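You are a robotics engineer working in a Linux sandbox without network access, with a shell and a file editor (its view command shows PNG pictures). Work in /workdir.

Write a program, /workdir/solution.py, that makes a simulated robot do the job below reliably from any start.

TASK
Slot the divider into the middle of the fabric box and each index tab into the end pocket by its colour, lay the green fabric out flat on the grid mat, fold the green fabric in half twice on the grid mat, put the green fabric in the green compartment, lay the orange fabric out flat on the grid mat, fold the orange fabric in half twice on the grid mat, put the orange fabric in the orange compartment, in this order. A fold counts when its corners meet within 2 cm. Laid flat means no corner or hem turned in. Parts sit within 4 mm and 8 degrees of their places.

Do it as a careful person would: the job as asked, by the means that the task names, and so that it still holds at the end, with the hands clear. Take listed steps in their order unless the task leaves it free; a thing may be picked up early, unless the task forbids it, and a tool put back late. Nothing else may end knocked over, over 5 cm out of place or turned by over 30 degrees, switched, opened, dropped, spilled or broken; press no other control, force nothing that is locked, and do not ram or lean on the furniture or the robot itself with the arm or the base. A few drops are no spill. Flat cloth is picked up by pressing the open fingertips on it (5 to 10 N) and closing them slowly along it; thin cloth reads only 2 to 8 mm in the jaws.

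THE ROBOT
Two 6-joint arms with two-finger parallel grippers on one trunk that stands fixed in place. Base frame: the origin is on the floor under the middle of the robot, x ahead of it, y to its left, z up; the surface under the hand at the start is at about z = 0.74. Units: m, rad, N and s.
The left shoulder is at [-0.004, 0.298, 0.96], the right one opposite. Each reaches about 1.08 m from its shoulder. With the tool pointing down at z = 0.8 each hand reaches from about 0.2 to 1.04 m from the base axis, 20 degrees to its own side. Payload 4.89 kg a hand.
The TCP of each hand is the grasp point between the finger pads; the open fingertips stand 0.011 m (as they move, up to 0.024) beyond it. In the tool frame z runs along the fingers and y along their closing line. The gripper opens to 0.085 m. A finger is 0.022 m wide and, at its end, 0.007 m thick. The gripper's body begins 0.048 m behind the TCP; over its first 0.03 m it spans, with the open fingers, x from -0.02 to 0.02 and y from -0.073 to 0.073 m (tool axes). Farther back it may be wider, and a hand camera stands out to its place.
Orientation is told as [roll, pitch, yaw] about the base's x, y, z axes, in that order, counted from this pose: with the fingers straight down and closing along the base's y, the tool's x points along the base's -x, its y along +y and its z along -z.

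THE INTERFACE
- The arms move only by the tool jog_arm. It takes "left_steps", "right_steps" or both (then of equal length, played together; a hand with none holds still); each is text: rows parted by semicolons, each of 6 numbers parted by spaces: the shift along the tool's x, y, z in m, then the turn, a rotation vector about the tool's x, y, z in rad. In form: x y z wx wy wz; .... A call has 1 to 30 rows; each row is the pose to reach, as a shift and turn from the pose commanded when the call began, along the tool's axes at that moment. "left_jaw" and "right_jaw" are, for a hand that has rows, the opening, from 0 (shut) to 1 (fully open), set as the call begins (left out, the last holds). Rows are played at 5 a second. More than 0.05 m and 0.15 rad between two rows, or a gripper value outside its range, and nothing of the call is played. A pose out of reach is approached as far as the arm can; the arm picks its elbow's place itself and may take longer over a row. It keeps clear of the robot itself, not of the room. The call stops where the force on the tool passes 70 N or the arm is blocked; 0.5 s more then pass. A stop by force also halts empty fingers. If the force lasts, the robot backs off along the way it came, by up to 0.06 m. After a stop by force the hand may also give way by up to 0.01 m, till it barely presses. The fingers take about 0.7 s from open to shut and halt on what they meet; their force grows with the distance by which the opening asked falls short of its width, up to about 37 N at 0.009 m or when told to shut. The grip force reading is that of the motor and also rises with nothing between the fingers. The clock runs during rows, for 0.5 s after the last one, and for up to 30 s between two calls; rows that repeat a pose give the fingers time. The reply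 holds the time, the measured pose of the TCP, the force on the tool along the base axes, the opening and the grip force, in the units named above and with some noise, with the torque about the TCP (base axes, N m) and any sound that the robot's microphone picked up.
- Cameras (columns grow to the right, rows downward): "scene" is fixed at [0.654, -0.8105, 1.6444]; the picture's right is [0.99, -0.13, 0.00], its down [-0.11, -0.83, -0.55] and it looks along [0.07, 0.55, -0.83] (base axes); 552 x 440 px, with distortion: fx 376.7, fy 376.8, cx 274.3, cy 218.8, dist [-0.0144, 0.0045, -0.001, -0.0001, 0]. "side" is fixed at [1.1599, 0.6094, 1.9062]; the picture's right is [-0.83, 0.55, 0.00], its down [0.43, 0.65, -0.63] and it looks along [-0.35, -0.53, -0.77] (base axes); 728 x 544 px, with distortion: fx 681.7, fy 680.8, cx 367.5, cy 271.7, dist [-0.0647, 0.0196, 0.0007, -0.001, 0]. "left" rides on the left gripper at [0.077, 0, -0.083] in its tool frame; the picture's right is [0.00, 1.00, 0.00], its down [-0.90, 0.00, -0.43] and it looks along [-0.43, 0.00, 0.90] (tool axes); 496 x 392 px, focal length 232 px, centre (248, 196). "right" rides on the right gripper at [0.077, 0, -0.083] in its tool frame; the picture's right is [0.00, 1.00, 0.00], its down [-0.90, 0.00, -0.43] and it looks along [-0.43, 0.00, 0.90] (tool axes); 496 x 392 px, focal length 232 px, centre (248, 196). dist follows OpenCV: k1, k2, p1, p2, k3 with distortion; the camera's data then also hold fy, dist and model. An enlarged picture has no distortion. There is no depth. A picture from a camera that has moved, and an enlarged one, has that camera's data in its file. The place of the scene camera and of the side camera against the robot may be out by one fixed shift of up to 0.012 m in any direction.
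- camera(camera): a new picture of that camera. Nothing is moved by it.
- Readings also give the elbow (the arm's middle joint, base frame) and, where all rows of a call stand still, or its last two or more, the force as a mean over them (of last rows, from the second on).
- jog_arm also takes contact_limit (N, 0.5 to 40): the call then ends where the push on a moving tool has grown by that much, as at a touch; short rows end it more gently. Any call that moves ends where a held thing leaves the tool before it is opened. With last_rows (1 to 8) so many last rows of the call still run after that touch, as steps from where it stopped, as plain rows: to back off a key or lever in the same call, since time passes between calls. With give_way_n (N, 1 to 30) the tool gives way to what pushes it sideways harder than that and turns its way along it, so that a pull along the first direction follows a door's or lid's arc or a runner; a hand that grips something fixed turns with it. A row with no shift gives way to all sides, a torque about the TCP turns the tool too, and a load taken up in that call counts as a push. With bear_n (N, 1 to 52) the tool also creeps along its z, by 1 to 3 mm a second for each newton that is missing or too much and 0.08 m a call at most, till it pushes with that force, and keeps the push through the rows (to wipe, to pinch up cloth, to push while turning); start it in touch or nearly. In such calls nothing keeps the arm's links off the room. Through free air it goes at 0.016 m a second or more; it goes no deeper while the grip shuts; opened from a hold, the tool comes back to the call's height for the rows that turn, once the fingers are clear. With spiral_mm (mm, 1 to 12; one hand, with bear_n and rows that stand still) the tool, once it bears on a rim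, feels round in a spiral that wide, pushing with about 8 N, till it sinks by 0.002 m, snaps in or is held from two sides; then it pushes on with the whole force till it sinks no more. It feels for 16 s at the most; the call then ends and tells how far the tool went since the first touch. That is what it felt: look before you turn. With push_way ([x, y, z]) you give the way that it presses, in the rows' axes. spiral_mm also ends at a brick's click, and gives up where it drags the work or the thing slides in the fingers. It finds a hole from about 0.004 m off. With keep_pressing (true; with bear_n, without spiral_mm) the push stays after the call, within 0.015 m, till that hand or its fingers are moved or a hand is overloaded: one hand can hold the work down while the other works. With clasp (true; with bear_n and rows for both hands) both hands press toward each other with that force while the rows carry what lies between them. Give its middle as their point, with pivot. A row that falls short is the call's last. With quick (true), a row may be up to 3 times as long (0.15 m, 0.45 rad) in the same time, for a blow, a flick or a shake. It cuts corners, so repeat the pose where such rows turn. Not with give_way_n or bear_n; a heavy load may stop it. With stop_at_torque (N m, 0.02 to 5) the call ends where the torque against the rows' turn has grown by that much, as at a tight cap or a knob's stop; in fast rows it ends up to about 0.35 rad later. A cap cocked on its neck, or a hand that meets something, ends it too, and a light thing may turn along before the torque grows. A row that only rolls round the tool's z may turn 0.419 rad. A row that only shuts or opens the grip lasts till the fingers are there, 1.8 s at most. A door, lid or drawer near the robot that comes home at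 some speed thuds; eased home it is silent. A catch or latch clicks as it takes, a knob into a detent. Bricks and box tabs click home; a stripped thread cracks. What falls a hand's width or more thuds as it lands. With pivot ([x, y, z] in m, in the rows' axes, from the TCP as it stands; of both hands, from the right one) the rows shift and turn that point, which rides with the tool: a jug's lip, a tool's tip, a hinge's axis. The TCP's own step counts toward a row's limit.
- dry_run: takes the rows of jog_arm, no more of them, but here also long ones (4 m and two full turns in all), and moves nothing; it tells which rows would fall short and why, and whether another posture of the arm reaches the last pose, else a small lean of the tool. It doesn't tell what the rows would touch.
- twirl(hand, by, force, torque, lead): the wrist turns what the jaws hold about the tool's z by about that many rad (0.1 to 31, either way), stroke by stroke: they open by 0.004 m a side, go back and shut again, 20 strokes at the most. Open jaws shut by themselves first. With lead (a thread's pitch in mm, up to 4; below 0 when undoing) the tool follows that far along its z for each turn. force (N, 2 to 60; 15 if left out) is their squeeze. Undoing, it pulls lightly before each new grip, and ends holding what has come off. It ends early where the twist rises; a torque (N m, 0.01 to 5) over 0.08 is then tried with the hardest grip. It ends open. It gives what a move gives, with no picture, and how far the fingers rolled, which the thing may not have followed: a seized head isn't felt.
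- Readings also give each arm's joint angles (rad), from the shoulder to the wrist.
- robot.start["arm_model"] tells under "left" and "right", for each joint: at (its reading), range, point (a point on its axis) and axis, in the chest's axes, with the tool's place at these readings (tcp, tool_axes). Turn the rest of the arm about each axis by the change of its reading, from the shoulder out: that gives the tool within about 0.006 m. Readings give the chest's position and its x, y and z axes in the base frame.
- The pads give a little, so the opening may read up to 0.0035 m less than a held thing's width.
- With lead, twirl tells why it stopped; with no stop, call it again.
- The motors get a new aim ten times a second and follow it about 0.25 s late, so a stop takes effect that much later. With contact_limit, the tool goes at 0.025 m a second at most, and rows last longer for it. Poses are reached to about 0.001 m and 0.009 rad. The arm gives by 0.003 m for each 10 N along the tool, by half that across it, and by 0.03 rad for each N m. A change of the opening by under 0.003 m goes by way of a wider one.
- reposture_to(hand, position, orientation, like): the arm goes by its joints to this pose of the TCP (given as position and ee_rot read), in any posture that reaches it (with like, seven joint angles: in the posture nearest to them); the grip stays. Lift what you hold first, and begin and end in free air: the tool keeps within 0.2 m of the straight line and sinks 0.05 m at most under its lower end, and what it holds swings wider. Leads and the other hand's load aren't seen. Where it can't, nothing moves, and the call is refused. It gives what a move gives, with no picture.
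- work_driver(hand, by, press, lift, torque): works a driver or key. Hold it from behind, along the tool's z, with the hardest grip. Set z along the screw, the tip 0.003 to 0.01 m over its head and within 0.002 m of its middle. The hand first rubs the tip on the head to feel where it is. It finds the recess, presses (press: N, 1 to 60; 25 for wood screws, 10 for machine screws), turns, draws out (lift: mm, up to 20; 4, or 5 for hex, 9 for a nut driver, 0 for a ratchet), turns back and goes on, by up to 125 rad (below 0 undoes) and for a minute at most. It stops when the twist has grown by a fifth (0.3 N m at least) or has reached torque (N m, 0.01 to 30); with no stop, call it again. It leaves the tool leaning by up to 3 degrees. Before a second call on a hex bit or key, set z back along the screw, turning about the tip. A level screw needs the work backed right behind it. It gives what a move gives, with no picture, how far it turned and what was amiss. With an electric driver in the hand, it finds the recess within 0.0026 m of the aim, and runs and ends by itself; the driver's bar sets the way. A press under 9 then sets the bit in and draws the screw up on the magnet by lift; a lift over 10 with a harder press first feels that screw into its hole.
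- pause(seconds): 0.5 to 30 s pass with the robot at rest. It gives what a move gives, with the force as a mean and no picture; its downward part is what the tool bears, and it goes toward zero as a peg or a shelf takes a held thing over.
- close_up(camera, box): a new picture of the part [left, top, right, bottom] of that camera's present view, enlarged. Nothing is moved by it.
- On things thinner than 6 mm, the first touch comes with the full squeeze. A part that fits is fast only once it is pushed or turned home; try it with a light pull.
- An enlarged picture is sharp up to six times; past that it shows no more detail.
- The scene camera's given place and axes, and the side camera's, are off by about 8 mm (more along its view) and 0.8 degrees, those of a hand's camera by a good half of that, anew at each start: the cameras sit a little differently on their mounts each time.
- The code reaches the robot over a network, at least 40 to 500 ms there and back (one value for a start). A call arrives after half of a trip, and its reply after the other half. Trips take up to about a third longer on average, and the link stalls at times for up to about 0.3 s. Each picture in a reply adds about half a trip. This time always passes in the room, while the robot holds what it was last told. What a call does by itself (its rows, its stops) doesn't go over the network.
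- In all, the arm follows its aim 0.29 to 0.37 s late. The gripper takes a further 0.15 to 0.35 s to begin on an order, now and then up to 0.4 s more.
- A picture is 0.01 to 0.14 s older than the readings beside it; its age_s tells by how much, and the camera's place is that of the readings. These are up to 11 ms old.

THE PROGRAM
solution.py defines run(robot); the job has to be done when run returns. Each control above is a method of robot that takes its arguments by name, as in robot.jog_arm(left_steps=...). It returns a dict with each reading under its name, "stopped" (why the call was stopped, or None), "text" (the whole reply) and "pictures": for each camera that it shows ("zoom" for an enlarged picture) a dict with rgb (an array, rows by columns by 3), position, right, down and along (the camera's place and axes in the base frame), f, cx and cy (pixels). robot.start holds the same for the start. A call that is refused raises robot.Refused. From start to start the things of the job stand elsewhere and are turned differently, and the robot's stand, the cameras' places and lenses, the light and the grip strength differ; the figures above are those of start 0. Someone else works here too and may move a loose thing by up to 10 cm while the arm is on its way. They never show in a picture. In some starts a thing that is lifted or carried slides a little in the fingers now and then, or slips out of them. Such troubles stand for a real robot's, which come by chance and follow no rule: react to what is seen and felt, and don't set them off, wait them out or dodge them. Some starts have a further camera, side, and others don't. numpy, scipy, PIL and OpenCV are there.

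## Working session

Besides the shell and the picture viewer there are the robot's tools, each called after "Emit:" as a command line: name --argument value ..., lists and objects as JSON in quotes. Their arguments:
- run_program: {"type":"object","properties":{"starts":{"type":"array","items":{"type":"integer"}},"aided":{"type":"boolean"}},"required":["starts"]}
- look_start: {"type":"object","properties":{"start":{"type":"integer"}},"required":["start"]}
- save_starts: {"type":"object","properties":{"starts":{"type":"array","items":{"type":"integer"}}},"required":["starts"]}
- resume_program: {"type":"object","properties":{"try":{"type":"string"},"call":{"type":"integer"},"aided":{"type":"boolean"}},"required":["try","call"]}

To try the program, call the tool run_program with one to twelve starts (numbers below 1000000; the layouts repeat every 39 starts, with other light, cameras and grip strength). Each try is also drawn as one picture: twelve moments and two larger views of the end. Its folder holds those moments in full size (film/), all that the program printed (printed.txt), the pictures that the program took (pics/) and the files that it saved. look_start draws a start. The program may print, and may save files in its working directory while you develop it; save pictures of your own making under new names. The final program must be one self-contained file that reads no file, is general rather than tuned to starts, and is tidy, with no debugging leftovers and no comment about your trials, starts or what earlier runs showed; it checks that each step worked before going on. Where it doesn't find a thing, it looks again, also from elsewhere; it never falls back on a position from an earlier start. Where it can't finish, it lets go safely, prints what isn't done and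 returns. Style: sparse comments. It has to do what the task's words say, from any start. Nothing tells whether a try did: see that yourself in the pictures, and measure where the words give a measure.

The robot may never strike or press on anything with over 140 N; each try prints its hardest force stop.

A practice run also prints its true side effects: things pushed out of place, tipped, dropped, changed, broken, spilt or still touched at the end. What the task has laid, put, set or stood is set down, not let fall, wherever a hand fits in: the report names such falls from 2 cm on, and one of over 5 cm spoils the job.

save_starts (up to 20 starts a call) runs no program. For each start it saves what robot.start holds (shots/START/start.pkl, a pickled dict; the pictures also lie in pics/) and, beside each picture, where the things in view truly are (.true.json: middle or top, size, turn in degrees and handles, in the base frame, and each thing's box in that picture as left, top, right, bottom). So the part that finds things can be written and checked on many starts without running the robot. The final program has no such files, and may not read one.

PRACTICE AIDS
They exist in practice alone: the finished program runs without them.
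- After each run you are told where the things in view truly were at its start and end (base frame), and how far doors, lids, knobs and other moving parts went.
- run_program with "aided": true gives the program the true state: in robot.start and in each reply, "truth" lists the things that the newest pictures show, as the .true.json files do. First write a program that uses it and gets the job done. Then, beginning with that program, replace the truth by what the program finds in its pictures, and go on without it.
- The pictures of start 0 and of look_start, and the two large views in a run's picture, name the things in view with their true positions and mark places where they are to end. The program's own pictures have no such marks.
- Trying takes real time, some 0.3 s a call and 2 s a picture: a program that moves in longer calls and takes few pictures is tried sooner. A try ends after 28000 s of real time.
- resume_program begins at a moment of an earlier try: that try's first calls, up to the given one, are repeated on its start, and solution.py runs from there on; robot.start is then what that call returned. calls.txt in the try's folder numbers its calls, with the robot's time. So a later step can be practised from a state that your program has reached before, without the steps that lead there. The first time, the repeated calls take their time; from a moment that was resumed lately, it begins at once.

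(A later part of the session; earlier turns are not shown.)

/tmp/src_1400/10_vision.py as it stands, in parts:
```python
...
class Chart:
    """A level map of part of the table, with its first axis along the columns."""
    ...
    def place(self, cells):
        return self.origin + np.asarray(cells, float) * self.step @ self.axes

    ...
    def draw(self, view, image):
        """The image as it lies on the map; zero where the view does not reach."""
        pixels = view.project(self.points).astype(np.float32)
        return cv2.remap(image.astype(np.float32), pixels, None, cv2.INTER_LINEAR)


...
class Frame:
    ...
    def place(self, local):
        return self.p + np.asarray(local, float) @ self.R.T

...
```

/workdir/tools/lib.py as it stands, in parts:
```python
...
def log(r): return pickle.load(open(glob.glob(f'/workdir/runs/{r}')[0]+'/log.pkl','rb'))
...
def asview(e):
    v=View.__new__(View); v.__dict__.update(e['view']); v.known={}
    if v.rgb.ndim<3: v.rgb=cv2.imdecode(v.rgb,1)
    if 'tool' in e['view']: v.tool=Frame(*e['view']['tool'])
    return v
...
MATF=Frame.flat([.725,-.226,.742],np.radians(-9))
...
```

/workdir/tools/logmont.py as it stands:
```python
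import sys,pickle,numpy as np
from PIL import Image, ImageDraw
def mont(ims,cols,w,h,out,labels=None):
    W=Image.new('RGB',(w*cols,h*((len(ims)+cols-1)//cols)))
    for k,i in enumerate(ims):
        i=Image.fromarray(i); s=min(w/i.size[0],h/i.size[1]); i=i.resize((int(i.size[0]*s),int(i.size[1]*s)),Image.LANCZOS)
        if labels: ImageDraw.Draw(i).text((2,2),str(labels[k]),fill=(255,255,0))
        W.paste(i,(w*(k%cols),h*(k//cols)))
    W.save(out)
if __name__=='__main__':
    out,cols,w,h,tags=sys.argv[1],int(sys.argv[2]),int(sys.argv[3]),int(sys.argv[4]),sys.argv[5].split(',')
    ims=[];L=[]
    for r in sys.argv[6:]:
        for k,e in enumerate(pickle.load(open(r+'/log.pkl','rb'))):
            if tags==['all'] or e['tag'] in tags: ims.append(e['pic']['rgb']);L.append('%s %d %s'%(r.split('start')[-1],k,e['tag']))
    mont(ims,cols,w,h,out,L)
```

Emit:
run_program --starts '[152,153,154,155,156,157,158,159,160,161,162,163]' --aided true

```text
start 152: the program ran to its end; ended at 295 s after 152 calls; force stops 0; side effects: none; picture: runs/030_start152/film.png
truly, at the start (base frame, m): divider middle [0.97, -0.282, 0.779], turned -115.0 degrees; green index tab middle [0.909, -0.309, 0.774], turned -115.0 degrees; orange index tab middle [0.951, -0.218, 0.774], turned -115.0 degrees; green fabric middle [0.621, -0.487, 0.755]; grid mat top [0.725, -0.226, 0.74], turned -99.0 degrees; green compartment top [0.719, 0.069, 0.746], turned -99.0 degrees; orange fabric middle [0.807, -0.548, 0.756]; orange compartment top [0.891, 0.042, 0.746], turned -99.0 degrees; fabric box middle [0.805, 0.055, 0.765], turned -99.0 degrees; doll bodice middle [0.655, 0.319, 0.758], turned -119.0 degrees; hat bobble middle [0.576, 0.332, 0.749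], turned -99.0 degrees
truly, at the end (base frame, m): divider middle [0.97, -0.282, 0.779], turned -115.0 degrees; green index tab middle [0.908, -0.309, 0.774], turned -115.0 degrees; orange index tab middle [0.951, -0.218, 0.774], turned -115.0 degrees; green fabric middle [0.715, 0.059, 0.75]; grid mat top [0.725, -0.226, 0.74], turned -99.0 degrees; green compartment top [0.719, 0.069, 0.746], turned -99.0 degrees; orange fabric middle [0.807, -0.548, 0.756]; orange compartment top [0.891, 0.042, 0.746], turned -99.0 degrees; fabric box middle [0.805, 0.055, 0.765], turned -99.0 degrees; doll hat middle [0.743, 0.3, 0.748], turned -99.0 degrees; doll bodice middle [0.655, 0.319, 0.758], turned -119.0 degrees; hat bobble middle [0.576, 0.332, 0.749], turned -99.0 degrees; doll flounce middle [0.761, 0.383, 0.747], turned -99.0 degrees; striped doll stocking middle [0.677, 0.397, 0.758], turned -99.0 degrees; doll shoe middle [0.596, 0.419, 0.747], turned -129.0 degrees
The green fabric lies flat on the mat.

start 153: the program ran to its end; ended at 1667 s after 944 calls; force stops 0; side effects: none; picture: runs/030_start153/film.png
truly, at the start (base frame, m): divider middle [0.965, -0.259, 0.779], turned -91.0 degrees; green index tab middle [0.921, -0.309, 0.774], turned -91.0 degrees; orange index tab middle [0.922, -0.209, 0.774], turned -91.0 degrees; green fabric middle [0.62, -0.487, 0.755]; grid mat top [0.725, -0.226, 0.74], turned -99.0 degrees; green compartment top [0.719, 0.069, 0.746], turned -99.0 degrees; orange fabric middle [0.807, -0.548, 0.756]; orange compartment top [0.891, 0.042, 0.746], turned -99.0 degrees; fabric box middle [0.805, 0.055, 0.765], turned -99.0 degrees; doll bodice middle [0.655, 0.319, 0.758], turned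 -119.0 degrees; hat bobble middle [0.576, 0.332, 0.749], turned -99.0 degrees
truly, at the end (base frame, m): divider middle [0.965, -0.259, 0.779], turned -91.0 degrees; green index tab middle [0.921, -0.309, 0.774], turned -91.0 degrees; orange index tab middle [0.922, -0.209, 0.774], turned -91.0 degrees; green fabric middle [0.643, -0.168, 0.741]; grid mat top [0.725, -0.226, 0.74], turned -99.0 degrees; green compartment top [0.719, 0.069, 0.746], turned -99.0 degrees; orange fabric middle [0.807, -0.548, 0.756]; orange compartment top [0.891, 0.042, 0.746], turned -99.0 degrees; fabric box middle [0.805, 0.055, 0.765], turned -99.0 degrees; divider block middle [0.943, -0.259, 0.75], turned -91.0 degrees; hat bobble middle [0.576, 0.332, 0.749], turned -99.0 degrees; doll bodice middle [0.655, 0.319, 0.758], turned -119.0 degrees; doll hat middle [0.743, 0.3, 0.748], turned -99.0 degrees; doll shoe middle [0.596, 0.419, 0.747], turned -129.0 degrees; striped doll stocking middle [0.677, 0.397, 0.758], turned -99.0 degrees
The green fabric lies flat on the mat.
The green fabric lies flat on the mat.
The green fabric lies flat on the mat.
The green fabric lies flat on the mat.
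The green fabric lies flat on the mat.
The green fabric lies flat on the mat.
The green fabric lies flat on the mat.
The green fabric lies flat on the mat.
The green fabric lies flat on the mat.
The green fabric lies flat on the mat.
The green fabric lies flat on the mat.
The green fabric lies flat on the mat.
The green fabric lies flat on the mat.
The green fabric lies flat on the mat.
The green fabric lies flat on the mat.
The green fabric lies flat on the mat.
The green fabric lies flat on the mat.
The green fabric lies flat on the mat.
The green fabric lies flat on the mat.
The green fabric lies flat on the mat.
The green fabric lies flat on the mat.
The green fabric lies flat on the mat.
The green fabric lies flat on the mat.
The green fabric lies flat on the mat.
The green fabric lies flat on the mat.
The green fabric lies flat on the mat.

start 154: the program ran to its end; ended at 423 s after 234 calls; force stops 0; side effects: none; picture: runs/030_start154/film.png
truly, at the start (base frame, m): divider middle [0.989, -0.174, 0.779], turned -109.0 degrees; green index tab middle [0.931, -0.207, 0.774], turned -109.0 degrees; orange index tab middle [0.963, -0.112, 0.774], turned -109.0 degrees; green fabric middle [0.621, -0.487, 0.755]; grid mat top [0.725, -0.226, 0.74], turned -99.0 degrees; green compartment top [0.719, 0.069, 0.746], turned -99.0 degrees; orange fabric middle [0.807, -0.548, 0.756]; orange compartment top [0.891, 0.042, 0.746], turned -99.0 degrees; fabric box middle [0.805, 0.055, 0.765], turned -99.0 degrees; doll bodice middle [0.655, 0.319, 0.758], turned -119.0 degrees; hat bobble middle [0.576, 0.332, 0.749], turned -99.0 degrees; doll hat middle [0.743, 0.3, 0.748], turned -99.0 degrees
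truly, at the end (base frame, m): divider middle [0.989, -0.174, 0.779], turned -109.0 degrees; green index tab middle [0.931, -0.207, 0.774], turned -109.0 degrees; orange index tab middle [0.963, -0.112, 0.774], turned -109.0 degrees; green fabric middle [0.721, -0.219, 0.745]; grid mat top [0.725, -0.226, 0.74], turned -99.0 degrees; green compartment top [0.719, 0.069, 0.746], turned -99.0 degrees; orange fabric middle [0.807, -0.548, 0.756]; orange compartment top [0.891, 0.042, 0.746], turned -99.0 degrees; hat bobble middle [0.576, 0.332, 0.749], turned -99.0 degrees; doll bodice middle [0.655, 0.319, 0.758], turned -119.0 degrees; doll hat middle [0.743, 0.3, 0.748], turned -99.0 degrees; fabric box middle [0.805, 0.055, 0.765], turned -99.0 degrees; doll shoe middle [0.596, 0.419, 0.747], turned -129.0 degrees; striped doll stocking middle [0.677, 0.397, 0.758], turned -99.0 degrees
The green fabric lies flat on the mat.

start 155: the program ran to its end; ended at 1400 s after 934 calls; force stops 0; side effects: none; picture: runs/030_start155/film.png
truly, at the start (base frame, m): divider middle [0.974, -0.199, 0.779], turned -128.0 degrees; green index tab middle [0.909, -0.211, 0.774], turned -128.0 degrees; orange index tab middle [0.97, -0.132, 0.774], turned -128.0 degrees; green fabric middle [0.621, -0.487, 0.755]; grid mat top [0.725, -0.226, 0.74], turned -99.0 degrees; green compartment top [0.719, 0.069, 0.746], turned -99.0 degrees; orange fabric middle [0.807, -0.548, 0.756]; orange compartment top [0.891, 0.042, 0.746], turned -99.0 degrees; fabric box middle [0.805, 0.055, 0.765], turned -99.0 degrees; doll bodice middle [0.655, 0.319, 0.758], turned -119.0 degrees; doll hat middle [0.743, 0.3, 0.748], turned -99.0 degrees; hat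 bobble middle [0.576, 0.332, 0.749], turned -99.0 degrees; striped doll stocking middle [0.677, 0.397, 0.758], turned -99.0 degrees; doll flounce middle [0.761, 0.383, 0.747], turned -99.0 degrees; doll shoe middle [0.596, 0.419, 0.747], turned -129.0 degrees
truly, at the end (base frame, m): divider middle [0.974, -0.199, 0.779], turned -128.0 degrees; green index tab middle [0.909, -0.211, 0.774], turned -128.0 degrees; orange index tab middle [0.97, -0.132, 0.774], turned -128.0 degrees; green fabric middle [0.641, -0.167, 0.741]; grid mat top [0.725, -0.226, 0.74], turned -99.0 degrees; green compartment top [0.719, 0.069, 0.746], turned -99.0 degrees; orange fabric middle [0.807, -0.548, 0.756]; orange compartment top [0.891, 0.042, 0.746], turned -99.0 degrees; fabric box middle [0.805, 0.055, 0.765], turned -99.0 degrees; divider block middle [0.957, -0.185, 0.75], turned -128.0 degrees; hat bobble middle [0.576, 0.332, 0.749], turned -99.0 degrees; doll bodice middle [0.655, 0.319, 0.758], turned -119.0 degrees; doll hat middle [0.743, 0.3, 0.748], turned -99.0 degrees; doll shoe middle [0.596, 0.419, 0.747], turned -129.0 degrees; striped doll stocking middle [0.677, 0.397, 0.758], turned -99.0 degrees
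The green fabric lies flat on the mat.
The green fabric lies flat on the mat.
The green fabric lies flat on the mat.
The green fabric lies flat on the mat.
The green fabric lies flat on the mat.
The green fabric lies flat on the mat.
The green fabric lies flat on the mat.
The green fabric lies flat on the mat.
The green fabric lies flat on the mat.
The green fabric lies flat on the mat.
The green fabric lies flat on the mat.
The green fabric lies flat on the mat.
The green fabric lies flat on the mat.
The green fabric lies flat on the mat.

start 156: the program ran to its end; ended at 1604 s after 941 calls; force stops 0; side effects: none; picture: runs/030_start156/film.png
truly, at the start (base frame, m): divider middle [0.939, -0.333, 0.779], turned -118.0 degrees; green index tab middle [0.877, -0.357, 0.774], turned -118.0 degrees; orange index tab middle [0.924, -0.269, 0.774], turned -118.0 degrees; green fabric middle [0.621, -0.487, 0.755]; grid mat top [0.725, -0.226, 0.74], turned -99.0 degrees; green compartment top [0.719, 0.069, 0.746], turned -99.0 degrees; orange fabric middle [0.807, -0.548, 0.756]; orange compartment top [0.891, 0.042, 0.746], turned -99.0 degrees; fabric box middle [0.805, 0.055, 0.765], turned -99.0 degrees; doll bodice middle [0.655, 0.319, 0.758], turned -119.0 degrees; hat bobble middle [0.576, 0.332, 0.749], turned -99.0 degrees; yellow doll t-shirt middle [0.694, -0.855, 0.761]; doll hat middle [0.743, 0.3, 0.748], turned -99.0 degrees
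truly, at the end (base frame, m): divider middle [0.939, -0.333, 0.779], turned -118.0 degrees; green index tab middle [0.877, -0.357, 0.774], turned -118.0 degrees; orange index tab middle [0.924, -0.269, 0.774], turned -118.0 degrees; green fabric middle [0.646, -0.167, 0.741]; grid mat top [0.725, -0.226, 0.74], turned -99.0 degrees; green compartment top [0.719, 0.069, 0.746], turned -99.0 degrees; orange fabric middle [0.807, -0.548, 0.756]; orange compartment top [0.891, 0.042, 0.746], turned -99.0 degrees; fabric box middle [0.805, 0.055, 0.765], turned -99.0 degrees; divider block middle [0.92, -0.323, 0.75], turned -118.0 degrees; hat bobble middle [0.576, 0.332, 0.749], turned -99.0 degrees; doll bodice middle [0.655, 0.319, 0.758], turned -119.0 degrees; doll hat middle [0.743, 0.3, 0.748], turned -99.0 degrees; doll shoe middle [0.596, 0.419, 0.747], turned -129.0 degrees; striped doll stocking middle [0.677, 0.397, 0.758], turned -99.0 degrees
The green fabric lies flat on the mat.
The green fabric lies flat on the mat.
The green fabric lies flat on the mat.
The green fabric lies flat on the mat.
The green fabric lies flat on the mat.
The green fabric lies flat on the mat.
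The green fabric lies flat on the mat.
The green fabric lies flat on the mat.
The green fabric lies flat on the mat.
The green fabric lies flat on the mat.
The green fabric lies flat on the mat.
The green fabric lies flat on the mat.
The green fabric lies flat on the mat.
The green fabric lies flat on the mat.
The green fabric lies flat on the mat.
The green fabric lies flat on the mat.
The green fabric lies flat on the mat.
The green fabric lies flat on the mat.
The green fabric lies flat on the mat.

start 157: the program ran to its end; ended at 385 s after 217 calls; force stops 0; side effects: none; picture: runs/030_start157/film.png
truly, at the start (base frame, m): divider middle [0.97, -0.267, 0.779], turned -123.0 degrees; green index tab middle [0.906, -0.285, 0.774], turned -123.0 degrees; orange index tab middle [0.96, -0.201, 0.774], turned -123.0 degrees; green fabric middle [0.62, -0.487, 0.755]; grid mat top [0.725, -0.226, 0.74], turned -99.0 degrees; green compartment top [0.719, 0.069, 0.746], turned -99.0 degrees; orange fabric middle [0.807, -0.548, 0.756]; orange compartment top [0.891, 0.042, 0.746], turned -99.0 degrees; fabric box middle [0.805, 0.055, 0.765], turned -99.0 degrees; doll bodice middle [0.655, 0.319, 0.758], turned -119.0 degrees
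truly, at the end (base frame, m): divider middle [0.97, -0.267, 0.779], turned -123.0 degrees; green index tab middle [0.906, -0.285, 0.774], turned -123.0 degrees; orange index tab middle [0.96, -0.201, 0.774], turned -123.0 degrees; green fabric middle [0.716, -0.22, 0.744]; grid mat top [0.725, -0.226, 0.74], turned -99.0 degrees; green compartment top [0.719, 0.07, 0.746], turned -99.0 degrees; orange fabric middle [0.807, -0.548, 0.756]; orange compartment top [0.891, 0.042, 0.746], turned -99.0 degrees; hat bobble middle [0.576, 0.332, 0.749], turned -99.0 degrees; doll bodice middle [0.655, 0.319, 0.758], turned -119.0 degrees; doll hat middle [0.743, 0.3, 0.748], turned -99.0 degrees; fabric box middle [0.805, 0.056, 0.765], turned -99.0 degrees; divider block middle [0.951, -0.255, 0.75], turned -123.0 degrees; doll shoe middle [0.596, 0.419, 0.747], turned -129.0 degrees; striped doll stocking middle [0.677, 0.397, 0.758], turned -99.0 degrees
The green fabric lies flat on the mat.

start 158: the program ran to its end; ended at 1511 s after 932 calls; force stops 0; side effects: none; picture: runs/030_start158/film.png
truly, at the start (base frame, m): divider middle [1.008, -0.23, 0.779], turned -125.0 degrees; green index tab middle [0.943, -0.245, 0.774], turned -125.0 degrees; orange index tab middle [1.001, -0.164, 0.774], turned -125.0 degrees; green fabric middle [0.621, -0.487, 0.755]; grid mat top [0.725, -0.226, 0.74], turned -99.0 degrees; green compartment top [0.719, 0.069, 0.746], turned -99.0 degrees; orange fabric middle [0.807, -0.548, 0.756]; orange compartment top [0.891, 0.042, 0.746], turned -99.0 degrees; fabric box middle [0.805, 0.055, 0.765], turned -99.0 degrees; doll bodice middle [0.655, 0.319, 0.758], turned -119.0 degrees;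 doll hat middle [0.743, 0.3, 0.748], turned -99.0 degrees; hat bobble middle [0.576, 0.332, 0.749], turned -99.0 degrees; striped doll stocking middle [0.677, 0.397, 0.758], turned -99.0 degrees; doll flounce middle [0.761, 0.383, 0.747], turned -99.0 degrees; doll shoe middle [0.596, 0.419, 0.747], turned -129.0 degrees
truly, at the end (base frame, m): divider middle [1.008, -0.23, 0.779], turned -125.0 degrees; green index tab middle [0.943, -0.246, 0.774], turned -125.0 degrees; orange index tab middle [1.001, -0.164, 0.774], turned -125.0 degrees; green fabric middle [0.638, -0.166, 0.74]; grid mat top [0.725, -0.226, 0.74], turned -99.0 degrees; green compartment top [0.719, 0.072, 0.746], turned -99.0 degrees; orange fabric middle [0.807, -0.548, 0.756]; orange compartment top [0.891, 0.045, 0.746], turned -99.0 degrees; fabric box middle [0.805, 0.059, 0.765], turned -99.0 degrees; divider block middle [0.99, -0.217, 0.75], turned -125.0 degrees; hat bobble middle [0.576, 0.332, 0.749], turned -99.0 degrees; doll bodice middle [0.655, 0.319, 0.758], turned -119.0 degrees; doll hat middle [0.743, 0.3, 0.748], turned -99.0 degrees; doll shoe middle [0.596, 0.419, 0.747], turned -129.0 degrees; striped doll stocking middle [0.677, 0.397, 0.758], turned -99.0 degrees
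The green fabric lies flat on the mat.
The green fabric lies flat on the mat.
The green fabric lies flat on the mat.
The green fabric lies flat on the mat.
The green fabric lies flat on the mat.
The green fabric lies flat on the mat.
The green fabric lies flat on the mat.
The green fabric lies flat on the mat.
The green fabric lies flat on the mat.
The green fabric lies flat on the mat.
The green fabric lies flat on the mat.
The green fabric lies flat on the mat.
The green fabric lies flat on the mat.
The green fabric lies flat on the mat.
The green fabric lies flat on the mat.
The green fabric lies flat on the mat.
The green fabric lies flat on the mat.
The green fabric lies flat on the mat.
The green fabric lies flat on the mat.
The green fabric lies flat on the mat.
The green fabric lies flat on the mat.
The green fabric lies flat on the mat.
The green fabric lies flat on the mat.

start 159: the program ran to its end; ended at 1259 s after 877 calls; force stops 0; side effects: none; picture: runs/030_start159/film.png
truly, at the start (base frame, m): divider middle [1.013, -0.217, 0.779], turned -123.0 degrees; green index tab middle [0.949, -0.235, 0.774], turned -123.0 degrees; orange index tab middle [1.003, -0.151, 0.774], turned -123.0 degrees; green fabric middle [0.62, -0.487, 0.755]; grid mat top [0.725, -0.226, 0.74], turned -99.0 degrees; green compartment top [0.719, 0.069, 0.746], turned -99.0 degrees; orange fabric middle [0.807, -0.548, 0.756]; orange compartment top [0.891, 0.042, 0.746], turned -99.0 degrees; fabric box middle [0.805, 0.055, 0.765], turned -99.0 degrees; doll bodice middle [0.655, 0.319, 0.758], turned -119.0 degrees; hat bobble middle [0.576, 0.332, 0.749], turned -99.0 degrees
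truly, at the end (base frame, m): divider middle [1.013, -0.217, 0.779], turned -123.0 degrees; green index tab middle [0.949, -0.235, 0.774], turned -123.0 degrees; orange index tab middle [1.003, -0.151, 0.774], turned -123.0 degrees; green fabric middle [0.707, -0.219, 0.743]; grid mat top [0.725, -0.226, 0.74], turned -99.0 degrees; green compartment top [0.719, 0.069, 0.746], turned -99.0 degrees; orange fabric middle [0.807, -0.548, 0.756]; orange compartment top [0.891, 0.042, 0.746], turned -99.0 degrees; hat bobble middle [0.576, 0.332, 0.749], turned -99.0 degrees; doll bodice middle [0.655, 0.319, 0.758], turned -119.0 degrees; doll hat middle [0.743, 0.3, 0.748], turned -99.0 degrees; fabric box middle [0.805, 0.055, 0.765], turned -99.0 degrees; doll shoe middle [0.596, 0.419, 0.747], turned -129.0 degrees; striped doll stocking middle [0.677, 0.397, 0.758], turned -99.0 degrees
The green fabric lies flat on the mat.
The green fabric lies flat on the mat.
The green fabric lies flat on the mat.
The green fabric lies flat on the mat.
The green fabric lies flat on the mat.
The green fabric lies flat on the mat.
The green fabric lies flat on the mat.
The green fabric lies flat on the mat.
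The green fabric lies flat on the mat.
The green fabric lies flat on the mat.
The green fabric lies flat on the mat.
The green fabric lies flat on the mat.
The green fabric lies flat on the mat.
The green fabric lies flat on the mat.
The green fabric lies flat on the mat.
The green fabric lies flat on the mat.
The green fabric lies flat on the mat.
The green fabric lies flat on the mat.
The green fabric lies flat on the mat.
The green fabric lies flat on the mat.

start 160: the program ran to its end; ended at 507 s after 291 calls; force stops 0; side effects: none; picture: runs/030_start160/film.png
truly, at the start (base frame, m): divider middle [0.938, -0.302, 0.779], turned -98.0 degrees; green index tab middle [0.887, -0.345, 0.774], turned -98.0 degrees; orange index tab middle [0.901, -0.246, 0.774], turned -98.0 degrees; green fabric middle [0.621, -0.487, 0.755]; grid mat top [0.725, -0.226, 0.74], turned -99.0 degrees; green compartment top [0.719, 0.069, 0.746], turned -99.0 degrees; orange fabric middle [0.807, -0.548, 0.756]; orange compartment top [0.891, 0.042, 0.746], turned -99.0 degrees; yellow doll t-shirt middle [0.694, -0.855, 0.761]; fabric box middle [0.805, 0.055, 0.765], turned -99.0 degrees
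truly, at the end (base frame, m): divider middle [0.938, -0.302, 0.779], turned -98.0 degrees; green index tab middle [0.887, -0.345, 0.774], turned -98.0 degrees; orange index tab middle [0.9, -0.246, 0.774], turned -98.0 degrees; green fabric middle [0.725, -0.222, 0.744]; grid mat top [0.725, -0.226, 0.74], turned -99.0 degrees; green compartment top [0.719, 0.069, 0.746], turned -99.0 degrees; orange fabric middle [0.807, -0.548, 0.756]; orange compartment top [0.891, 0.042, 0.746], turned -99.0 degrees; hat bobble middle [0.576, 0.332, 0.749], turned -99.0 degrees; doll bodice middle [0.655, 0.319, 0.758], turned -119.0 degrees; divider block middle [0.916, -0.299, 0.75], turned -98.0 degrees; doll hat middle [0.743, 0.3, 0.748], turned -99.0 degrees; fabric box middle [0.805, 0.055, 0.765], turned -99.0 degrees; doll shoe middle [0.596, 0.419, 0.747], turned -129.0 degrees; striped doll stocking middle [0.677, 0.397, 0.758], turned -99.0 degrees
The green fabric lies flat on the mat.
The green fabric lies flat on the mat.

start 161: the program ran to its end; ended at 331 s after 183 calls; force stops 0; side effects: none; picture: runs/030_start161/film.png
truly, at the start (base frame, m): divider middle [0.961, -0.268, 0.779], turned -131.0 degrees; green index tab middle [0.895, -0.277, 0.774], turned -131.0 degrees; orange index tab middle [0.961, -0.201, 0.774], turned -131.0 degrees; green fabric middle [0.621, -0.487, 0.755]; grid mat top [0.725, -0.226, 0.74], turned -99.0 degrees; green compartment top [0.719, 0.069, 0.746], turned -99.0 degrees; orange fabric middle [0.807, -0.548, 0.756]; orange compartment top [0.891, 0.042, 0.746], turned -99.0 degrees; fabric box middle [0.805, 0.055, 0.765], turned -99.0 degrees
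truly, at the end (base frame, m): divider middle [0.961, -0.268, 0.779], turned -131.0 degrees; green index tab middle [0.895, -0.277, 0.774], turned -131.0 degrees; orange index tab middle [0.961, -0.201, 0.774], turned -131.0 degrees; green fabric middle [0.72, 0.059, 0.751]; grid mat top [0.725, -0.226, 0.74], turned -99.0 degrees; green compartment top [0.719, 0.069, 0.746], turned -99.0 degrees; orange fabric middle [0.807, -0.548, 0.756]; orange compartment top [0.891, 0.042, 0.746], turned -99.0 degrees; fabric box middle [0.805, 0.055, 0.765], turned -99.0 degrees; doll hat middle [0.743, 0.3, 0.748], turned -99.0 degrees; doll bodice middle [0.655, 0.319, 0.758], turned -119.0 degrees; hat bobble middle [0.576, 0.332, 0.749], turned -99.0 degrees; doll flounce middle [0.761, 0.383, 0.747], turned -99.0 degrees; striped doll stocking middle [0.677, 0.397, 0.758], turned -99.0 degrees; doll shoe middle [0.596, 0.419, 0.747], turned -129.0 degrees
The green fabric lies flat on the mat.

start 162: the program ran to its end; ended at 486 s after 268 calls; force stops 0; side effects: none; picture: runs/030_start162/film.png
truly, at the start (base frame, m): divider middle [0.964, -0.304, 0.779], turned -101.0 degrees; green index tab middle [0.912, -0.344, 0.774], turned -101.0 degrees; orange index tab middle [0.93, -0.246, 0.774], turned -101.0 degrees; green fabric middle [0.621, -0.487, 0.755]; grid mat top [0.725, -0.226, 0.74], turned -99.0 degrees; green compartment top [0.719, 0.069, 0.746], turned -99.0 degrees; orange fabric middle [0.807, -0.548, 0.756]; orange compartment top [0.891, 0.042, 0.746], turned -99.0 degrees; fabric box middle [0.805, 0.055, 0.765], turned -99.0 degrees; doll bodice middle [0.655, 0.319, 0.758], turned -119.0 degrees
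truly, at the end (base frame, m): divider middle [0.964, -0.304, 0.779], turned -101.0 degrees; green index tab middle [0.912, -0.344, 0.774], turned -101.0 degrees; orange index tab middle [0.929, -0.246, 0.774], turned -101.0 degrees; green fabric middle [0.707, -0.215, 0.744]; grid mat top [0.725, -0.226, 0.74], turned -99.0 degrees; green compartment top [0.719, 0.069, 0.746], turned -99.0 degrees; orange fabric middle [0.807, -0.548, 0.756]; orange compartment top [0.891, 0.042, 0.746], turned -99.0 degrees; hat bobble middle [0.576, 0.332, 0.749], turned -99.0 degrees; doll bodice middle [0.655, 0.319, 0.758], turned -119.0 degrees; doll hat middle [0.743, 0.3, 0.748], turned -99.0 degrees; fabric box middle [0.805, 0.055, 0.765], turned -99.0 degrees; divider block middle [0.942, -0.299, 0.75], turned -101.0 degrees; doll shoe middle [0.596, 0.419, 0.747], turned -129.0 degrees; striped doll stocking middle [0.677, 0.397, 0.758], turned -99.0 degrees
The green fabric lies flat on the mat.

start 163: the program ran to its end; ended at 372 s after 167 calls; force stops 0; side effects: none; picture: runs/030_start163/film.png
truly, at the start (base frame, m): divider middle [0.964, -0.301, 0.779], turned -93.0 degrees; green index tab middle [0.918, -0.349, 0.774], turned -93.0 degrees; orange index tab middle [0.922, -0.249, 0.774], turned -93.0 degrees; green fabric middle [0.621, -0.487, 0.755]; grid mat top [0.725, -0.226, 0.74], turned -99.0 degrees; green compartment top [0.719, 0.069, 0.746], turned -99.0 degrees; orange fabric middle [0.807, -0.548, 0.756]; orange compartment top [0.891, 0.042, 0.746], turned -99.0 degrees; fabric box middle [0.805, 0.055, 0.765], turned -99.0 degrees; doll bodice middle [0.655, 0.319, 0.758], turned -119.0 degrees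; doll hat middle [0.743, 0.3, 0.748], turned -99.0 degrees; hat bobble middle [0.576, 0.332, 0.749], turned -99.0 degrees; striped doll stocking middle [0.677, 0.397, 0.758], turned -99.0 degrees
truly, at the end (base frame, m): divider middle [0.964, -0.301, 0.779], turned -93.0 degrees; green index tab middle [0.918, -0.349, 0.774], turned -93.0 degrees; orange index tab middle [0.922, -0.249, 0.774], turned -93.0 degrees; green fabric middle [0.634, -0.209, 0.742]; grid mat top [0.725, -0.226, 0.74], turned -99.0 degrees; green compartment top [0.719, 0.069, 0.746], turned -99.0 degrees; orange fabric middle [0.807, -0.548, 0.756]; orange compartment top [0.891, 0.042, 0.746], turned -99.0 degrees; hat bobble middle [0.576, 0.332, 0.749], turned -99.0 degrees; doll bodice middle [0.655, 0.319, 0.758], turned -119.0 degrees; fabric box middle [0.805, 0.055, 0.765], turned -99.0 degrees; doll hat middle [0.743, 0.3, 0.748], turned -99.0 degrees; divider block middle [0.942, -0.3, 0.75], turned -93.0 degrees; doll shoe middle [0.596, 0.419, 0.747], turned -129.0 degrees; striped doll stocking middle [0.677, 0.397, 0.758], turned -99.0 degrees
The green fabric lies flat on the mat.
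```

```bash
cd /workdir; for n in 152 153 154 155 156 157 158 159 160 161 162 163; do echo "== $n"; awk '/FLAT/{f=1} f' runs/030_start$n/notes.txt | grep -E "FLAT|FOLD|clamp|turned|VARI|TROUB|LOST|STOW|OFF|nipped" | head -15 | sed 's/green //; s/, /,/g; s/  */ /g' | cut -c1-120; done
```

```text
== 152
[78 155 #20] cloth 0.0577 [10. -3. 6. 5. 5. 8.] FLAT
[89 172 #23] FOLD0 [13. -4. 6. 6.] True [[30,-74],[28,165],[-203,163],[-205,-78]]
[89 172 #23] clamp left 10.4 [ 1.2 -0.14]
[89 172 #23] clamp right 11.6 [ 1.11 -0.35]
[91 178 #23] OFF left 0.0738 0.006 None
[91 178 #23] OFF right 0.0778 0.003 None
[95 188 #25] clamped None 1.8 1.8
[98 195 #26] turned 1.8 1.8
[108 206 #31] FOLD1 [ 2. 0. 6. 14.] True [[42,-74],[43,169],[-80,166],[-80,-79]]
[108 206 #31] VARIANT C
[119 227 #34] FOLD1 [ 4. 3. 6. 13.] True [[29,-38],[40,85],[-208,104],[-211,-15]]
[119 227 #34] clamp right 16.3 [ 1.2 -0.35]
[124 240 #35] clamped None 1.9
[127 247 #36] turned 1.9
[136 258 #40] FOLD2 [-0. 5. 5. 29.] True [[35,-40],[47,82],[-77,95],[-92,-30]]
== 153
[115 256 #26] cloth 0.0587 [6. 2. 8. 4. 8. 7.] FLAT
[126 275 #29] FOLD0 [14. -3. 8. 8.] True [[34,-76],[29,166],[-204,165],[-197,-77]]
[137 292 #32] FOLD0 [28. -2. 13. 7.] False [[24,-77],[19,166],[-216,165],[-194,-76]]
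[148 310 #35] cloth 0.0584 [9. 3. 8. 6. 8. 7.] FLAT
[159 329 #38] FOLD0 [18. -1. 9. 7.] True [[32,-79],[30,165],[-205,165],[-195,-76]]
[170 348 #41] FOLD0 [31. -1. 14. 6.] False [[22,-78],[19,166],[-217,165],[-193,-77]]
[181 367 #44] cloth 0.0586 [9. 3. 7. 4. 7. 7.] FLAT
[192 386 #47] FOLD0 [17. -1. 9. 5.] True [[33,-79],[30,165],[-204,165],[-196,-77]]
[203 405 #50] FOLD0 [30. -2. 15. 7.] False [[23,-77],[18,167],[-216,165],[-192,-77]]
[214 426 #53] cloth 0.0585 [9. 3. 7. 4. 7. 7.] FLAT
[225 444 #56] FOLD0 [16. -1. 9. 7.] True [[33,-78],[31,166],[-202,165],[-196,-76]]
[236 461 #59] FOLD0 [30. -2. 13. 8.] False [[23,-77],[19,166],[-216,165],[-193,-76]]
[247 480 #62] cloth 0.0585 [9. 3. 7. 6. 7. 7.] FLAT
[258 499 #65] FOLD0 [18. -1. 9. 6.] True [[32,-78],[29,166],[-205,165],[-195,-76]]
[269 516 #68] FOLD0 [30. -2. 14. 7.] False [[22,-76],[18,167],[-216,165],[-193,-76]]
== 154
[182 341 #33] cloth 0.0582 [ 8. -1. 7. 5. 7. 6.] FLAT
[193 356 #36] FOLD0 [13. -2. 8. 7.] True [[28,-75],[28,164],[-204,165],[-205,-78]]
[193 356 #36] clamp left 11.6 [ 1.2 -0.14]
[193 356 #36] clamp right 12.2 [ 1.11 -0.35]
[195 362 #36] OFF left 0.0741 0.006 None
[195 362 #36] OFF right 0.0807 0.004 None
[199 370 #38] clamped None 1.5 1.4
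[202 377 #39] turned 1.5 1.4
[212 387 #44] FOLD1 [ 5. 2. 4. 14.] True [[38,-79],[35,164],[-83,169],[-82,-78]]
[212 387 #44] VARIANT B
[224 408 #47] FOLD1 [50. 1. 10. 30.] False [[10,-27],[18,96],[-175,117],[-201,1]]
== 155
[81 159 #21] cloth 0.0566 [11. 1. 10. 5. 6. 10.] FLAT
[92 175 #24] cloth 0.0569 [ 9. -3. 9. 3. 8. 9.] FLAT
[103 192 #27] FOLD0 [15. -4. 15. 8.] True [[31,-76],[23,164],[-216,164],[-198,-75]]
[114 208 #30] FOLD0 [17. -5. 14. 8.] True [[29,-75],[20,163],[-218,166],[-199,-73]]
[125 223 #33] FOLD0 [20. -5. 13. 7.] True [[27,-75],[15,163],[-218,165],[-198,-74]]
[136 238 #36] FOLD0 [21. -4. 12. 9.] True [[25,-74],[14,164],[-216,165],[-199,-74]]
[147 252 #39] FOLD0 [26. -5. 10. 30.] False [[23,-74],[9,165],[-210,165],[-202,-75]]
[158 270 #42] cloth 0.0572 [ 9. -0. 9. 3. 8. 9.] FLAT
[169 286 #45] FOLD0 [14. -5. 11. 8.] True [[33,-76],[24,163],[-215,163],[-198,-76]]
[180 302 #48] FOLD0 [17. -5. 13. 8.] True [[29,-75],[18,164],[-216,165],[-199,-74]]
[191 316 #51] FOLD0 [21. -4. 13. 8.] True [[26,-75],[16,164],[-217,166],[-198,-75]]
[202 331 #54] FOLD0 [21. -4. 11. 30.] True [[24,-74],[11,164],[-213,165],[-201,-76]]
[213 346 #57] FOLD0 [34. -4. 7. 8.] False [[19,-73],[7,164],[-204,165],[-201,-76]]
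[224 363 #60] cloth 0.0573 [ 9. -0. 9. 3. 8. 9.] FLAT
[235 380 #63] FOLD0 [13. -4. 10. 8.] True [[34,-77],[24,164],[-214,164],[-198,-75]]
== 156
[78 173 #20] cloth 0.0583 [9. 1. 5. 5. 4. 6.] FLAT
[89 192 #23] FOLD0 [12. -3. 5. 7.] True [[32,-75],[30,167],[-203,163],[-206,-75]]
[89 192 #23] clamp left 10.5 [ 1.2 -0.14]
[89 192 #23] clamp right 12.8 [ 1.14 -0.35]
[91 200 #23] OFF left 0.0752 0.006 None
[91 200 #23] OFF right 0.0879 0.007 None
[95 204 #25] clamped None 0.2 0.0
[97 210 #25] OFF left 0.0647 0.007 None
[97 210 #25] OFF right 0.0751 0.004 None
[97 210 #25] TROUBLE the fingers missed the edge of the fabric
[103 218 #28] FOLD0 [11. -4. 6. 7.] True [[31,-74],[31,167],[-203,163],[-206,-75]]
[103 218 #28] clamp left 10.5 [ 1.2 -0.14]
[103 218 #28] clamp right 12.5 [ 1.14 -0.35]
[105 225 #28] OFF left 0.0756 0.002 None
[105 225 #28] OFF right 0.0900 0.004 None
== 157
[151 278 #33] cloth 0.0567 [13. -6. 8. 2. 4. 8.] FLAT
[162 294 #36] FOLD0 [15. -8. 8. 8.] True [[30,-73],[26,163],[-204,162],[-206,-70]]
[162 294 #36] clamp left 10.6 [ 1.2 -0.14]
[162 294 #36] clamp right 12.4 [ 1.14 -0.35]
[164 300 #36] OFF left 0.0727 0.005 None
[164 300 #36] OFF right 0.0904 0.008 None
[168 304 #38] clamped None 0.0 0.0
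[170 307 #38] OFF left 0.0334 0.004 None
[170 307 #38] TROUBLE the fingers missed the edge of the fabric
[176 315 #41] FOLD0 [15. -8. 8. 8.] True [[30,-74],[26,163],[-204,161],[-206,-70]]
[176 315 #41] clamp left 10.8 [ 1.2 -0.14]
[176 315 #41] clamp right 12.3 [ 1.14 -0.35]
[178 321 #41] OFF left 0.0734 0.006 None
[178 321 #41] OFF right 0.0900 0.015 None
[182 330 #43] clamped None 1.7 1.6
== 158
[78 151 #20] cloth 0.0574 [ 9. -4. 6. 3. 5. 9.] FLAT
[89 170 #23] cloth 0.0577 [ 8. -3. 7. 4. 4. 8.] FLAT
[100 188 #26] FOLD0 [11. -5. 8. 7.] True [[34,-74],[26,163],[-208,165],[-201,-75]]
[111 203 #29] FOLD0 [23. -4. 7. 6.] True [[30,-73],[19,163],[-202,165],[-196,-75]]
[122 218 #32] FOLD0 [40. -5. 6. 7.] False [[19,-73],[8,163],[-197,165],[-196,-75]]
[133 237 #35] cloth 0.0577 [ 8. -2. 5. 4. 5. 8.] FLAT
[144 256 #38] FOLD0 [11. -5. 7. 7.] True [[33,-77],[30,159],[-204,167],[-202,-73]]
[155 274 #41] FOLD0 [24. -4. 8. 6.] True [[28,-74],[20,163],[-202,166],[-195,-74]]
[166 289 #44] FOLD0 [41. -4. 6. 6.] False [[17,-73],[6,163],[-198,165],[-196,-76]]
[177 308 #47] cloth 0.0579 [ 7. -1. 5. 4. 5. 8.] FLAT
[188 327 #50] FOLD0 [13. -4. 8. 7.] True [[34,-76],[28,161],[-204,165],[-202,-76]]
[199 344 #53] FOLD0 [24. -4. 9. 6.] False [[28,-73],[19,163],[-202,166],[-195,-75]]
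[210 362 #56] cloth 0.0579 [ 7. -1. 6. 4. 5. 8.] FLAT
[221 382 #59] FOLD0 [14. -4. 8. 7.] True [[34,-76],[28,161],[-204,166],[-202,-75]]
[232 399 #62] FOLD0 [25. -4. 8. 6.] False [[28,-73],[18,163],[-202,166],[-195,-76]]
== 159
[107 193 #26] cloth 0.0579 [ 7. -3. 6. 5. 6. 6.] FLAT
[118 210 #29] FOLD0 [16. -2. 6. 7.] True [[29,-74],[30,164],[-206,165],[-200,-78]]
[129 222 #32] FOLD0 [24. -3. 6. 30.] False [[21,-73],[23,164],[-204,165],[-199,-77]]
[140 237 #35] cloth 0.0580 [ 7. -3. 6. 5. 6. 6.] FLAT
[151 255 #38] FOLD0 [17. -3. 6. 7.] True [[28,-76],[31,164],[-206,165],[-200,-78]]
[162 268 #41] FOLD0 [28. -4. 6. 6.] False [[19,-76],[26,164],[-205,165],[-197,-76]]
[173 286 #44] cloth 0.0580 [ 7. -2. 6. 4. 5. 6.] FLAT
[184 301 #47] FOLD0 [17. -4. 7. 7.] True [[28,-76],[33,164],[-205,165],[-200,-76]]
[195 314 #50] FOLD0 [27. -4. 6. 5.] False [[20,-76],[26,164],[-204,166],[-199,-75]]
[206 330 #53] cloth 0.0581 [ 7. -3. 6. 6. 4. 6.] FLAT
[217 345 #56] FOLD0 [18. -2. 7. 6.] True [[27,-77],[33,163],[-205,166],[-200,-77]]
[228 357 #59] FOLD0 [29. -4. 6. 6.] False [[19,-76],[26,164],[-204,165],[-197,-76]]
[239 374 #62] cloth 0.0581 [ 6. -2. 5. 5. 6. 6.] FLAT
[250 389 #65] FOLD0 [16. -2. 6. 7.] True [[28,-76],[32,163],[-205,166],[-200,-78]]
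[261 403 #68] FOLD0 [25. -4. 6. 6.] False [[21,-75],[26,165],[-203,165],[-199,-76]]
== 160
[143 276 #32] cloth 0.0584 [8. 0. 5. 4. 6. 8.] FLAT
[154 293 #35] FOLD0 [14. -1. 5. 9.] True [[35,-70],[27,164],[-203,164],[-209,-78]]
[154 293 #35] clamp left 11.3 [ 1.2 -0.14]
[154 293 #35] clamp right 15.6 [ 1.14 -0.35]
[156 299 #35] OFF left 0.0729 0.005 None
[156 299 #35] OFF right 0.0896 0.003 None
[160 304 #37] clamped None 0.0 0.0
[162 307 #37] OFF left 0.0339 0.005 None
[162 307 #37] TROUBLE the fingers missed the edge of the fabric
[168 315 #40] FOLD0 [14. -1. 5. 8.] True [[35,-70],[27,164],[-203,164],[-209,-77]]
[168 315 #40] clamp left 11.4 [ 1.2 -0.14]
[168 315 #40] clamp right 15.9 [ 1.14 -0.35]
[170 320 #40] OFF left 0.0737 0.008 None
[170 320 #40] OFF right 0.0902 0.008 None
[174 324 #42] clamped None 0.1 0.0
== 161
[97 180 #23] cloth 0.0574 [ 7. -5. 7. 3. 5. 10.] FLAT
[108 197 #26] FOLD0 [13. -6. 6. 8.] True [[25,-75],[32,164],[-203,166],[-207,-73]]
[119 210 #29] FOLD0 [20. -6. 6. 8.] True [[20,-75],[26,164],[-203,165],[-205,-74]]
[119 210 #29] clamp left 10.5 [ 1.2 -0.14]
[119 210 #29] clamp right 11.8 [ 1.14 -0.35]
[121 216 #29] OFF left 0.0736 0.001 None
[121 216 #29] OFF right 0.0876 0.002 None
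[125 225 #31] clamped None 1.6 1.8
[128 232 #32] turned 1.6 1.8
[138 242 #37] FOLD1 [ 6. 3. 11. 14.] True [[40,-77],[40,162],[-82,168],[-85,-80]]
[138 242 #37] VARIANT C
[149 262 #40] FOLD1 [ 3. 2. 11. 14.] True [[33,-26],[36,97],[-206,104],[-214,-19]]
[149 262 #40] clamp right 17.2 [ 1.2 -0.35]
[154 274 #41] clamped None 2.2
[157 281 #42] turned 2.2
== 162
[114 227 #23] cloth 0.0582 [10. -2. 6. 3. 6. 6.] FLAT
[125 244 #26] FOLD0 [11. -4. 5. 6.] True [[31,-73],[29,166],[-205,164],[-208,-77]]
[125 244 #26] clamp left 13.2 [ 1.2 -0.14]
[125 244 #26] clamp right 14.9 [ 1.14 -0.35]
[127 250 #26] OFF left 0.0730 0.003 None
[127 250 #26] OFF right 0.0877 0.006 None
[131 255 #28] clamped None 0.0 0.0
[133 260 #28] OFF left 0.0324 0.004 None
[133 260 #28] OFF right 0.0503 0.003 None
[133 260 #28] TROUBLE the fingers missed the edge of the fabric
[139 268 #31] FOLD0 [10. -5. 5. 6.] True [[31,-74],[30,166],[-205,164],[-207,-77]]
[139 268 #31] clamp left 12.9 [ 1.2 -0.14]
[139 268 #31] clamp right 14.6 [ 1.14 -0.35]
[141 274 #31] OFF left 0.0738 0.008 None
[141 274 #31] OFF right 0.0873 0.005 None
== 163
[91 196 #23] cloth 0.0578 [ 7. -3. 5. 5. 6. 7.] FLAT
[102 217 #26] FOLD0 [10. -6. 4. 6.] True [[32,-74],[30,165],[-205,162],[-206,-77]]
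[102 217 #26] clamp left 12.6 [ 1.2 -0.14]
[102 217 #26] clamp right 13.4 [ 1.11 -0.35]
[104 224 #26] OFF left 0.0732 0.007 None
[104 224 #26] OFF right 0.0801 0.008 None
[108 234 #28] clamped None 1.6 1.8
[111 242 #29] turned 1.6 1.8
[121 257 #34] FOLD1 [ 4. 1. 13. 21.] True [[40,-78],[38,163],[-81,168],[-83,-75]]
[121 257 #34] VARIANT B
[133 286 #37] FOLD1 [58. 3. 11. 30.] False [[-4,-27],[13,97],[-174,114],[-188,3]]
```

```bash
cd /workdir && sed -n 90,96p runs/030_start152/calls.txt | cut -c1-330; ls runs/030_start152; cat tools/s29.py; cat tools/s29b.py; for n in 156 157 160 162; do grep -E "FOLD[12]|VARI|STOW|nipped" runs/030_start$n/notes.txt | sed 's/green //; s/, /,/g; s/  */ /g' | cut -c1-120; done;  grep -hE "FOLD2|STOW|nipped" runs/030_start1{52,61}/notes.txt
```

```text
90 178.2 s jog_arm
91 184.0 s jog_arm
92 184.2 s close_up
93 184.5 s camera
94 187.7 s jog_arm
95 190.7 s jog_arm
96 190.9 s close_up
calls.txt
film
film.png
log.pkl
notes.txt
pics
printed.txt
solution.py
from lib import *
tags=sys.argv[1].split(','); ims=[]; W=int(os.environ.get('W',300))
for n in sys.argv[2:]:
    n,*k=n.split(':'); k=int(k[0]) if k else 0
    L=log(os.environ.get('RUN','029')+'_start'+n)
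    for t in tags:
        es=[e for e in L if e['tag']==t]
        if len(es)<=k: ims.append(np.zeros((W*4//5,W,3),np.uint8)); continue
        v=asview(es[k]); im=v.rgb
        if v.R[2,1]>0: im=im[::-1,::-1]
        h,w=im.shape[:2]; c=min(h,w*4//5); im=im[(h-c)//2:(h+c)//2,(w-c*5//4)//2:(w+c*5//4)//2]
        im=cv2.resize(im,(W,W*4//5),interpolation=cv2.INTER_AREA); cv2.putText(im,n+' '+t,(3,14),0,.45,(255,255,0),1); ims.append(im)
C=int(os.environ.get('C',len(tags))); ims+=[0*ims[0]]*(-len(ims)%C)
cv2.imwrite('../view/a.png',np.vstack([np.hstack(ims[i:i+C]) for i in range(0,len(ims),C)])[...,::-1])
from lib import *
ims=[];lab=[]
for n in sys.argv[1:]:
    n,*k=n.split(':'); k=int(k[0]) if k else 0
    L=log(os.environ.get('RUN','029')+'_start'+n)
    idx=[i for i,e in enumerate(L) if e['tag']=='b0']
    if len(idx)<=k: continue
    i=idx[k]; sv=[j for j,e in enumerate(L) if e['tag']=='survey']; pre=[j for j in sv if j<i]; post=[j for j in sv if j>i]; li=[j for j,e in enumerate(L) if e['tag']=='look_in' and j>i]
    for j,c,h in ((pre[-2],MATF.p,.17),(pre[-1],MATF.place([-.088,.04,0]),.135),(post[0],MATF.place([-.025,.04,0]),.09))+(((li[0],L[li[0]]['floor'][0],.09),) if li and 'floor' in L[li[0]] else ((post[0],MATF.p,.2),)):
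        v=asview(L[j]); ch=Chart(c,(h,h),h/150,np.radians(-9)); ims.append(ch.draw(v,v.rgb).astype(np.uint8)[::-1]); lab.append(n)
mont(ims,8 if len(ims)>20 else 4,240 if len(ims)>20 else 300,240 if len(ims)>20 else 300,'../view/a.png',lab)
[195 349 #49] FOLD1 [ 7. 5. 8. 12.] True [[38,-80],[38,158],[-89,168],[-82,-79]]
[195 349 #49] VARIANT B
[207 369 #52] FOLD1 [72. 4. 10. 30.] False [[9,-20],[5,104],[-168,113],[-191,-11]]
[269 467 #72] FOLD1 [ 2. 5. 5. 11.] True [[43,-83],[46,161],[-75,166],[-84,-78]]
[269 467 #72] VARIANT B
[281 491 #75] FOLD1 [53. 3. 4. 30.] False [[3,-27],[18,98],[-180,111],[-189,-9]]
[246 445 #68] FOLD1 [ 4. 2. 7. 15.] True [[33,-80],[50,161],[-75,167],[-89,-78]]
[246 445 #68] VARIANT A
[258 469 #71] FOLD1 [63. 8. 14. 30.] False [[-15,-66],[37,41],[-153,126],[-185,-1]]
[136 258 #40] FOLD2 green [-0.  5.  5. 29.] True [[35, -40], [47, 82], [-77, 95], [-92, -30]]
[145 274 #41] nipped 8.5
[153 295 #42] STOWED green None (array([ -3., -10.,   5.]), array([-6., -9.,  4.]), 0.771) [124. 134.] 0.87 True
[166 292 #46] FOLD2 green [-2.  8.  6. 28.] True [[39, -26], [47, 100], [-82, 109], [-85, -22]]
[176 312 #47] nipped 2.9
[184 330 #48] STOWED green None (array([ -1., -11.,   5.]), array([  3., -11.,   8.]), 0.78) [123. 125.] 0.90 True
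```

```bash
cd /workdir/tools && cat > s30.py <<'EOF'
from lib import *
# s30.py run start:idx,idx,...   top views charted round (-.07,.04)
ims=[];lab=[];W=int(os.environ.get('W',300));H=float(os.environ.get('H',.17))
for a in sys.argv[2:]:
    n,ks=a.split(':'); L=log(sys.argv[1]+'_start'+n)
    for k in map(int,ks.split(',')):
        j=max(i for i in range(k) if L[i]['tag'] in('survey','look_in')); v=asview(L[j])
        c,h=(L[j]['floor'][0],.1) if 'floor' in L[j] else (MATF.place([-.07,.04,0]),H)
        ch=Chart(c,(h,h),h/(W//2),np.radians(-9)); ims.append(ch.draw(v,v.rgb).astype(np.uint8)[::-1]); lab.append('%s #%d'%(n,k))
mont(ims,int(os.environ.get('C',5)),W,W,'../view/a.png',lab)
EOF
W=340 python s30.py 030 152:23,31,34,40,42 161:29,37,40,46,48 154:44,47 163:34,37 162:71; cp ../view/a.png ../view/b.png; RUN=030 W=340 python s29.py b2,b2L,b4,b5,b5L 152 156 163
```

```text
(no output)
```

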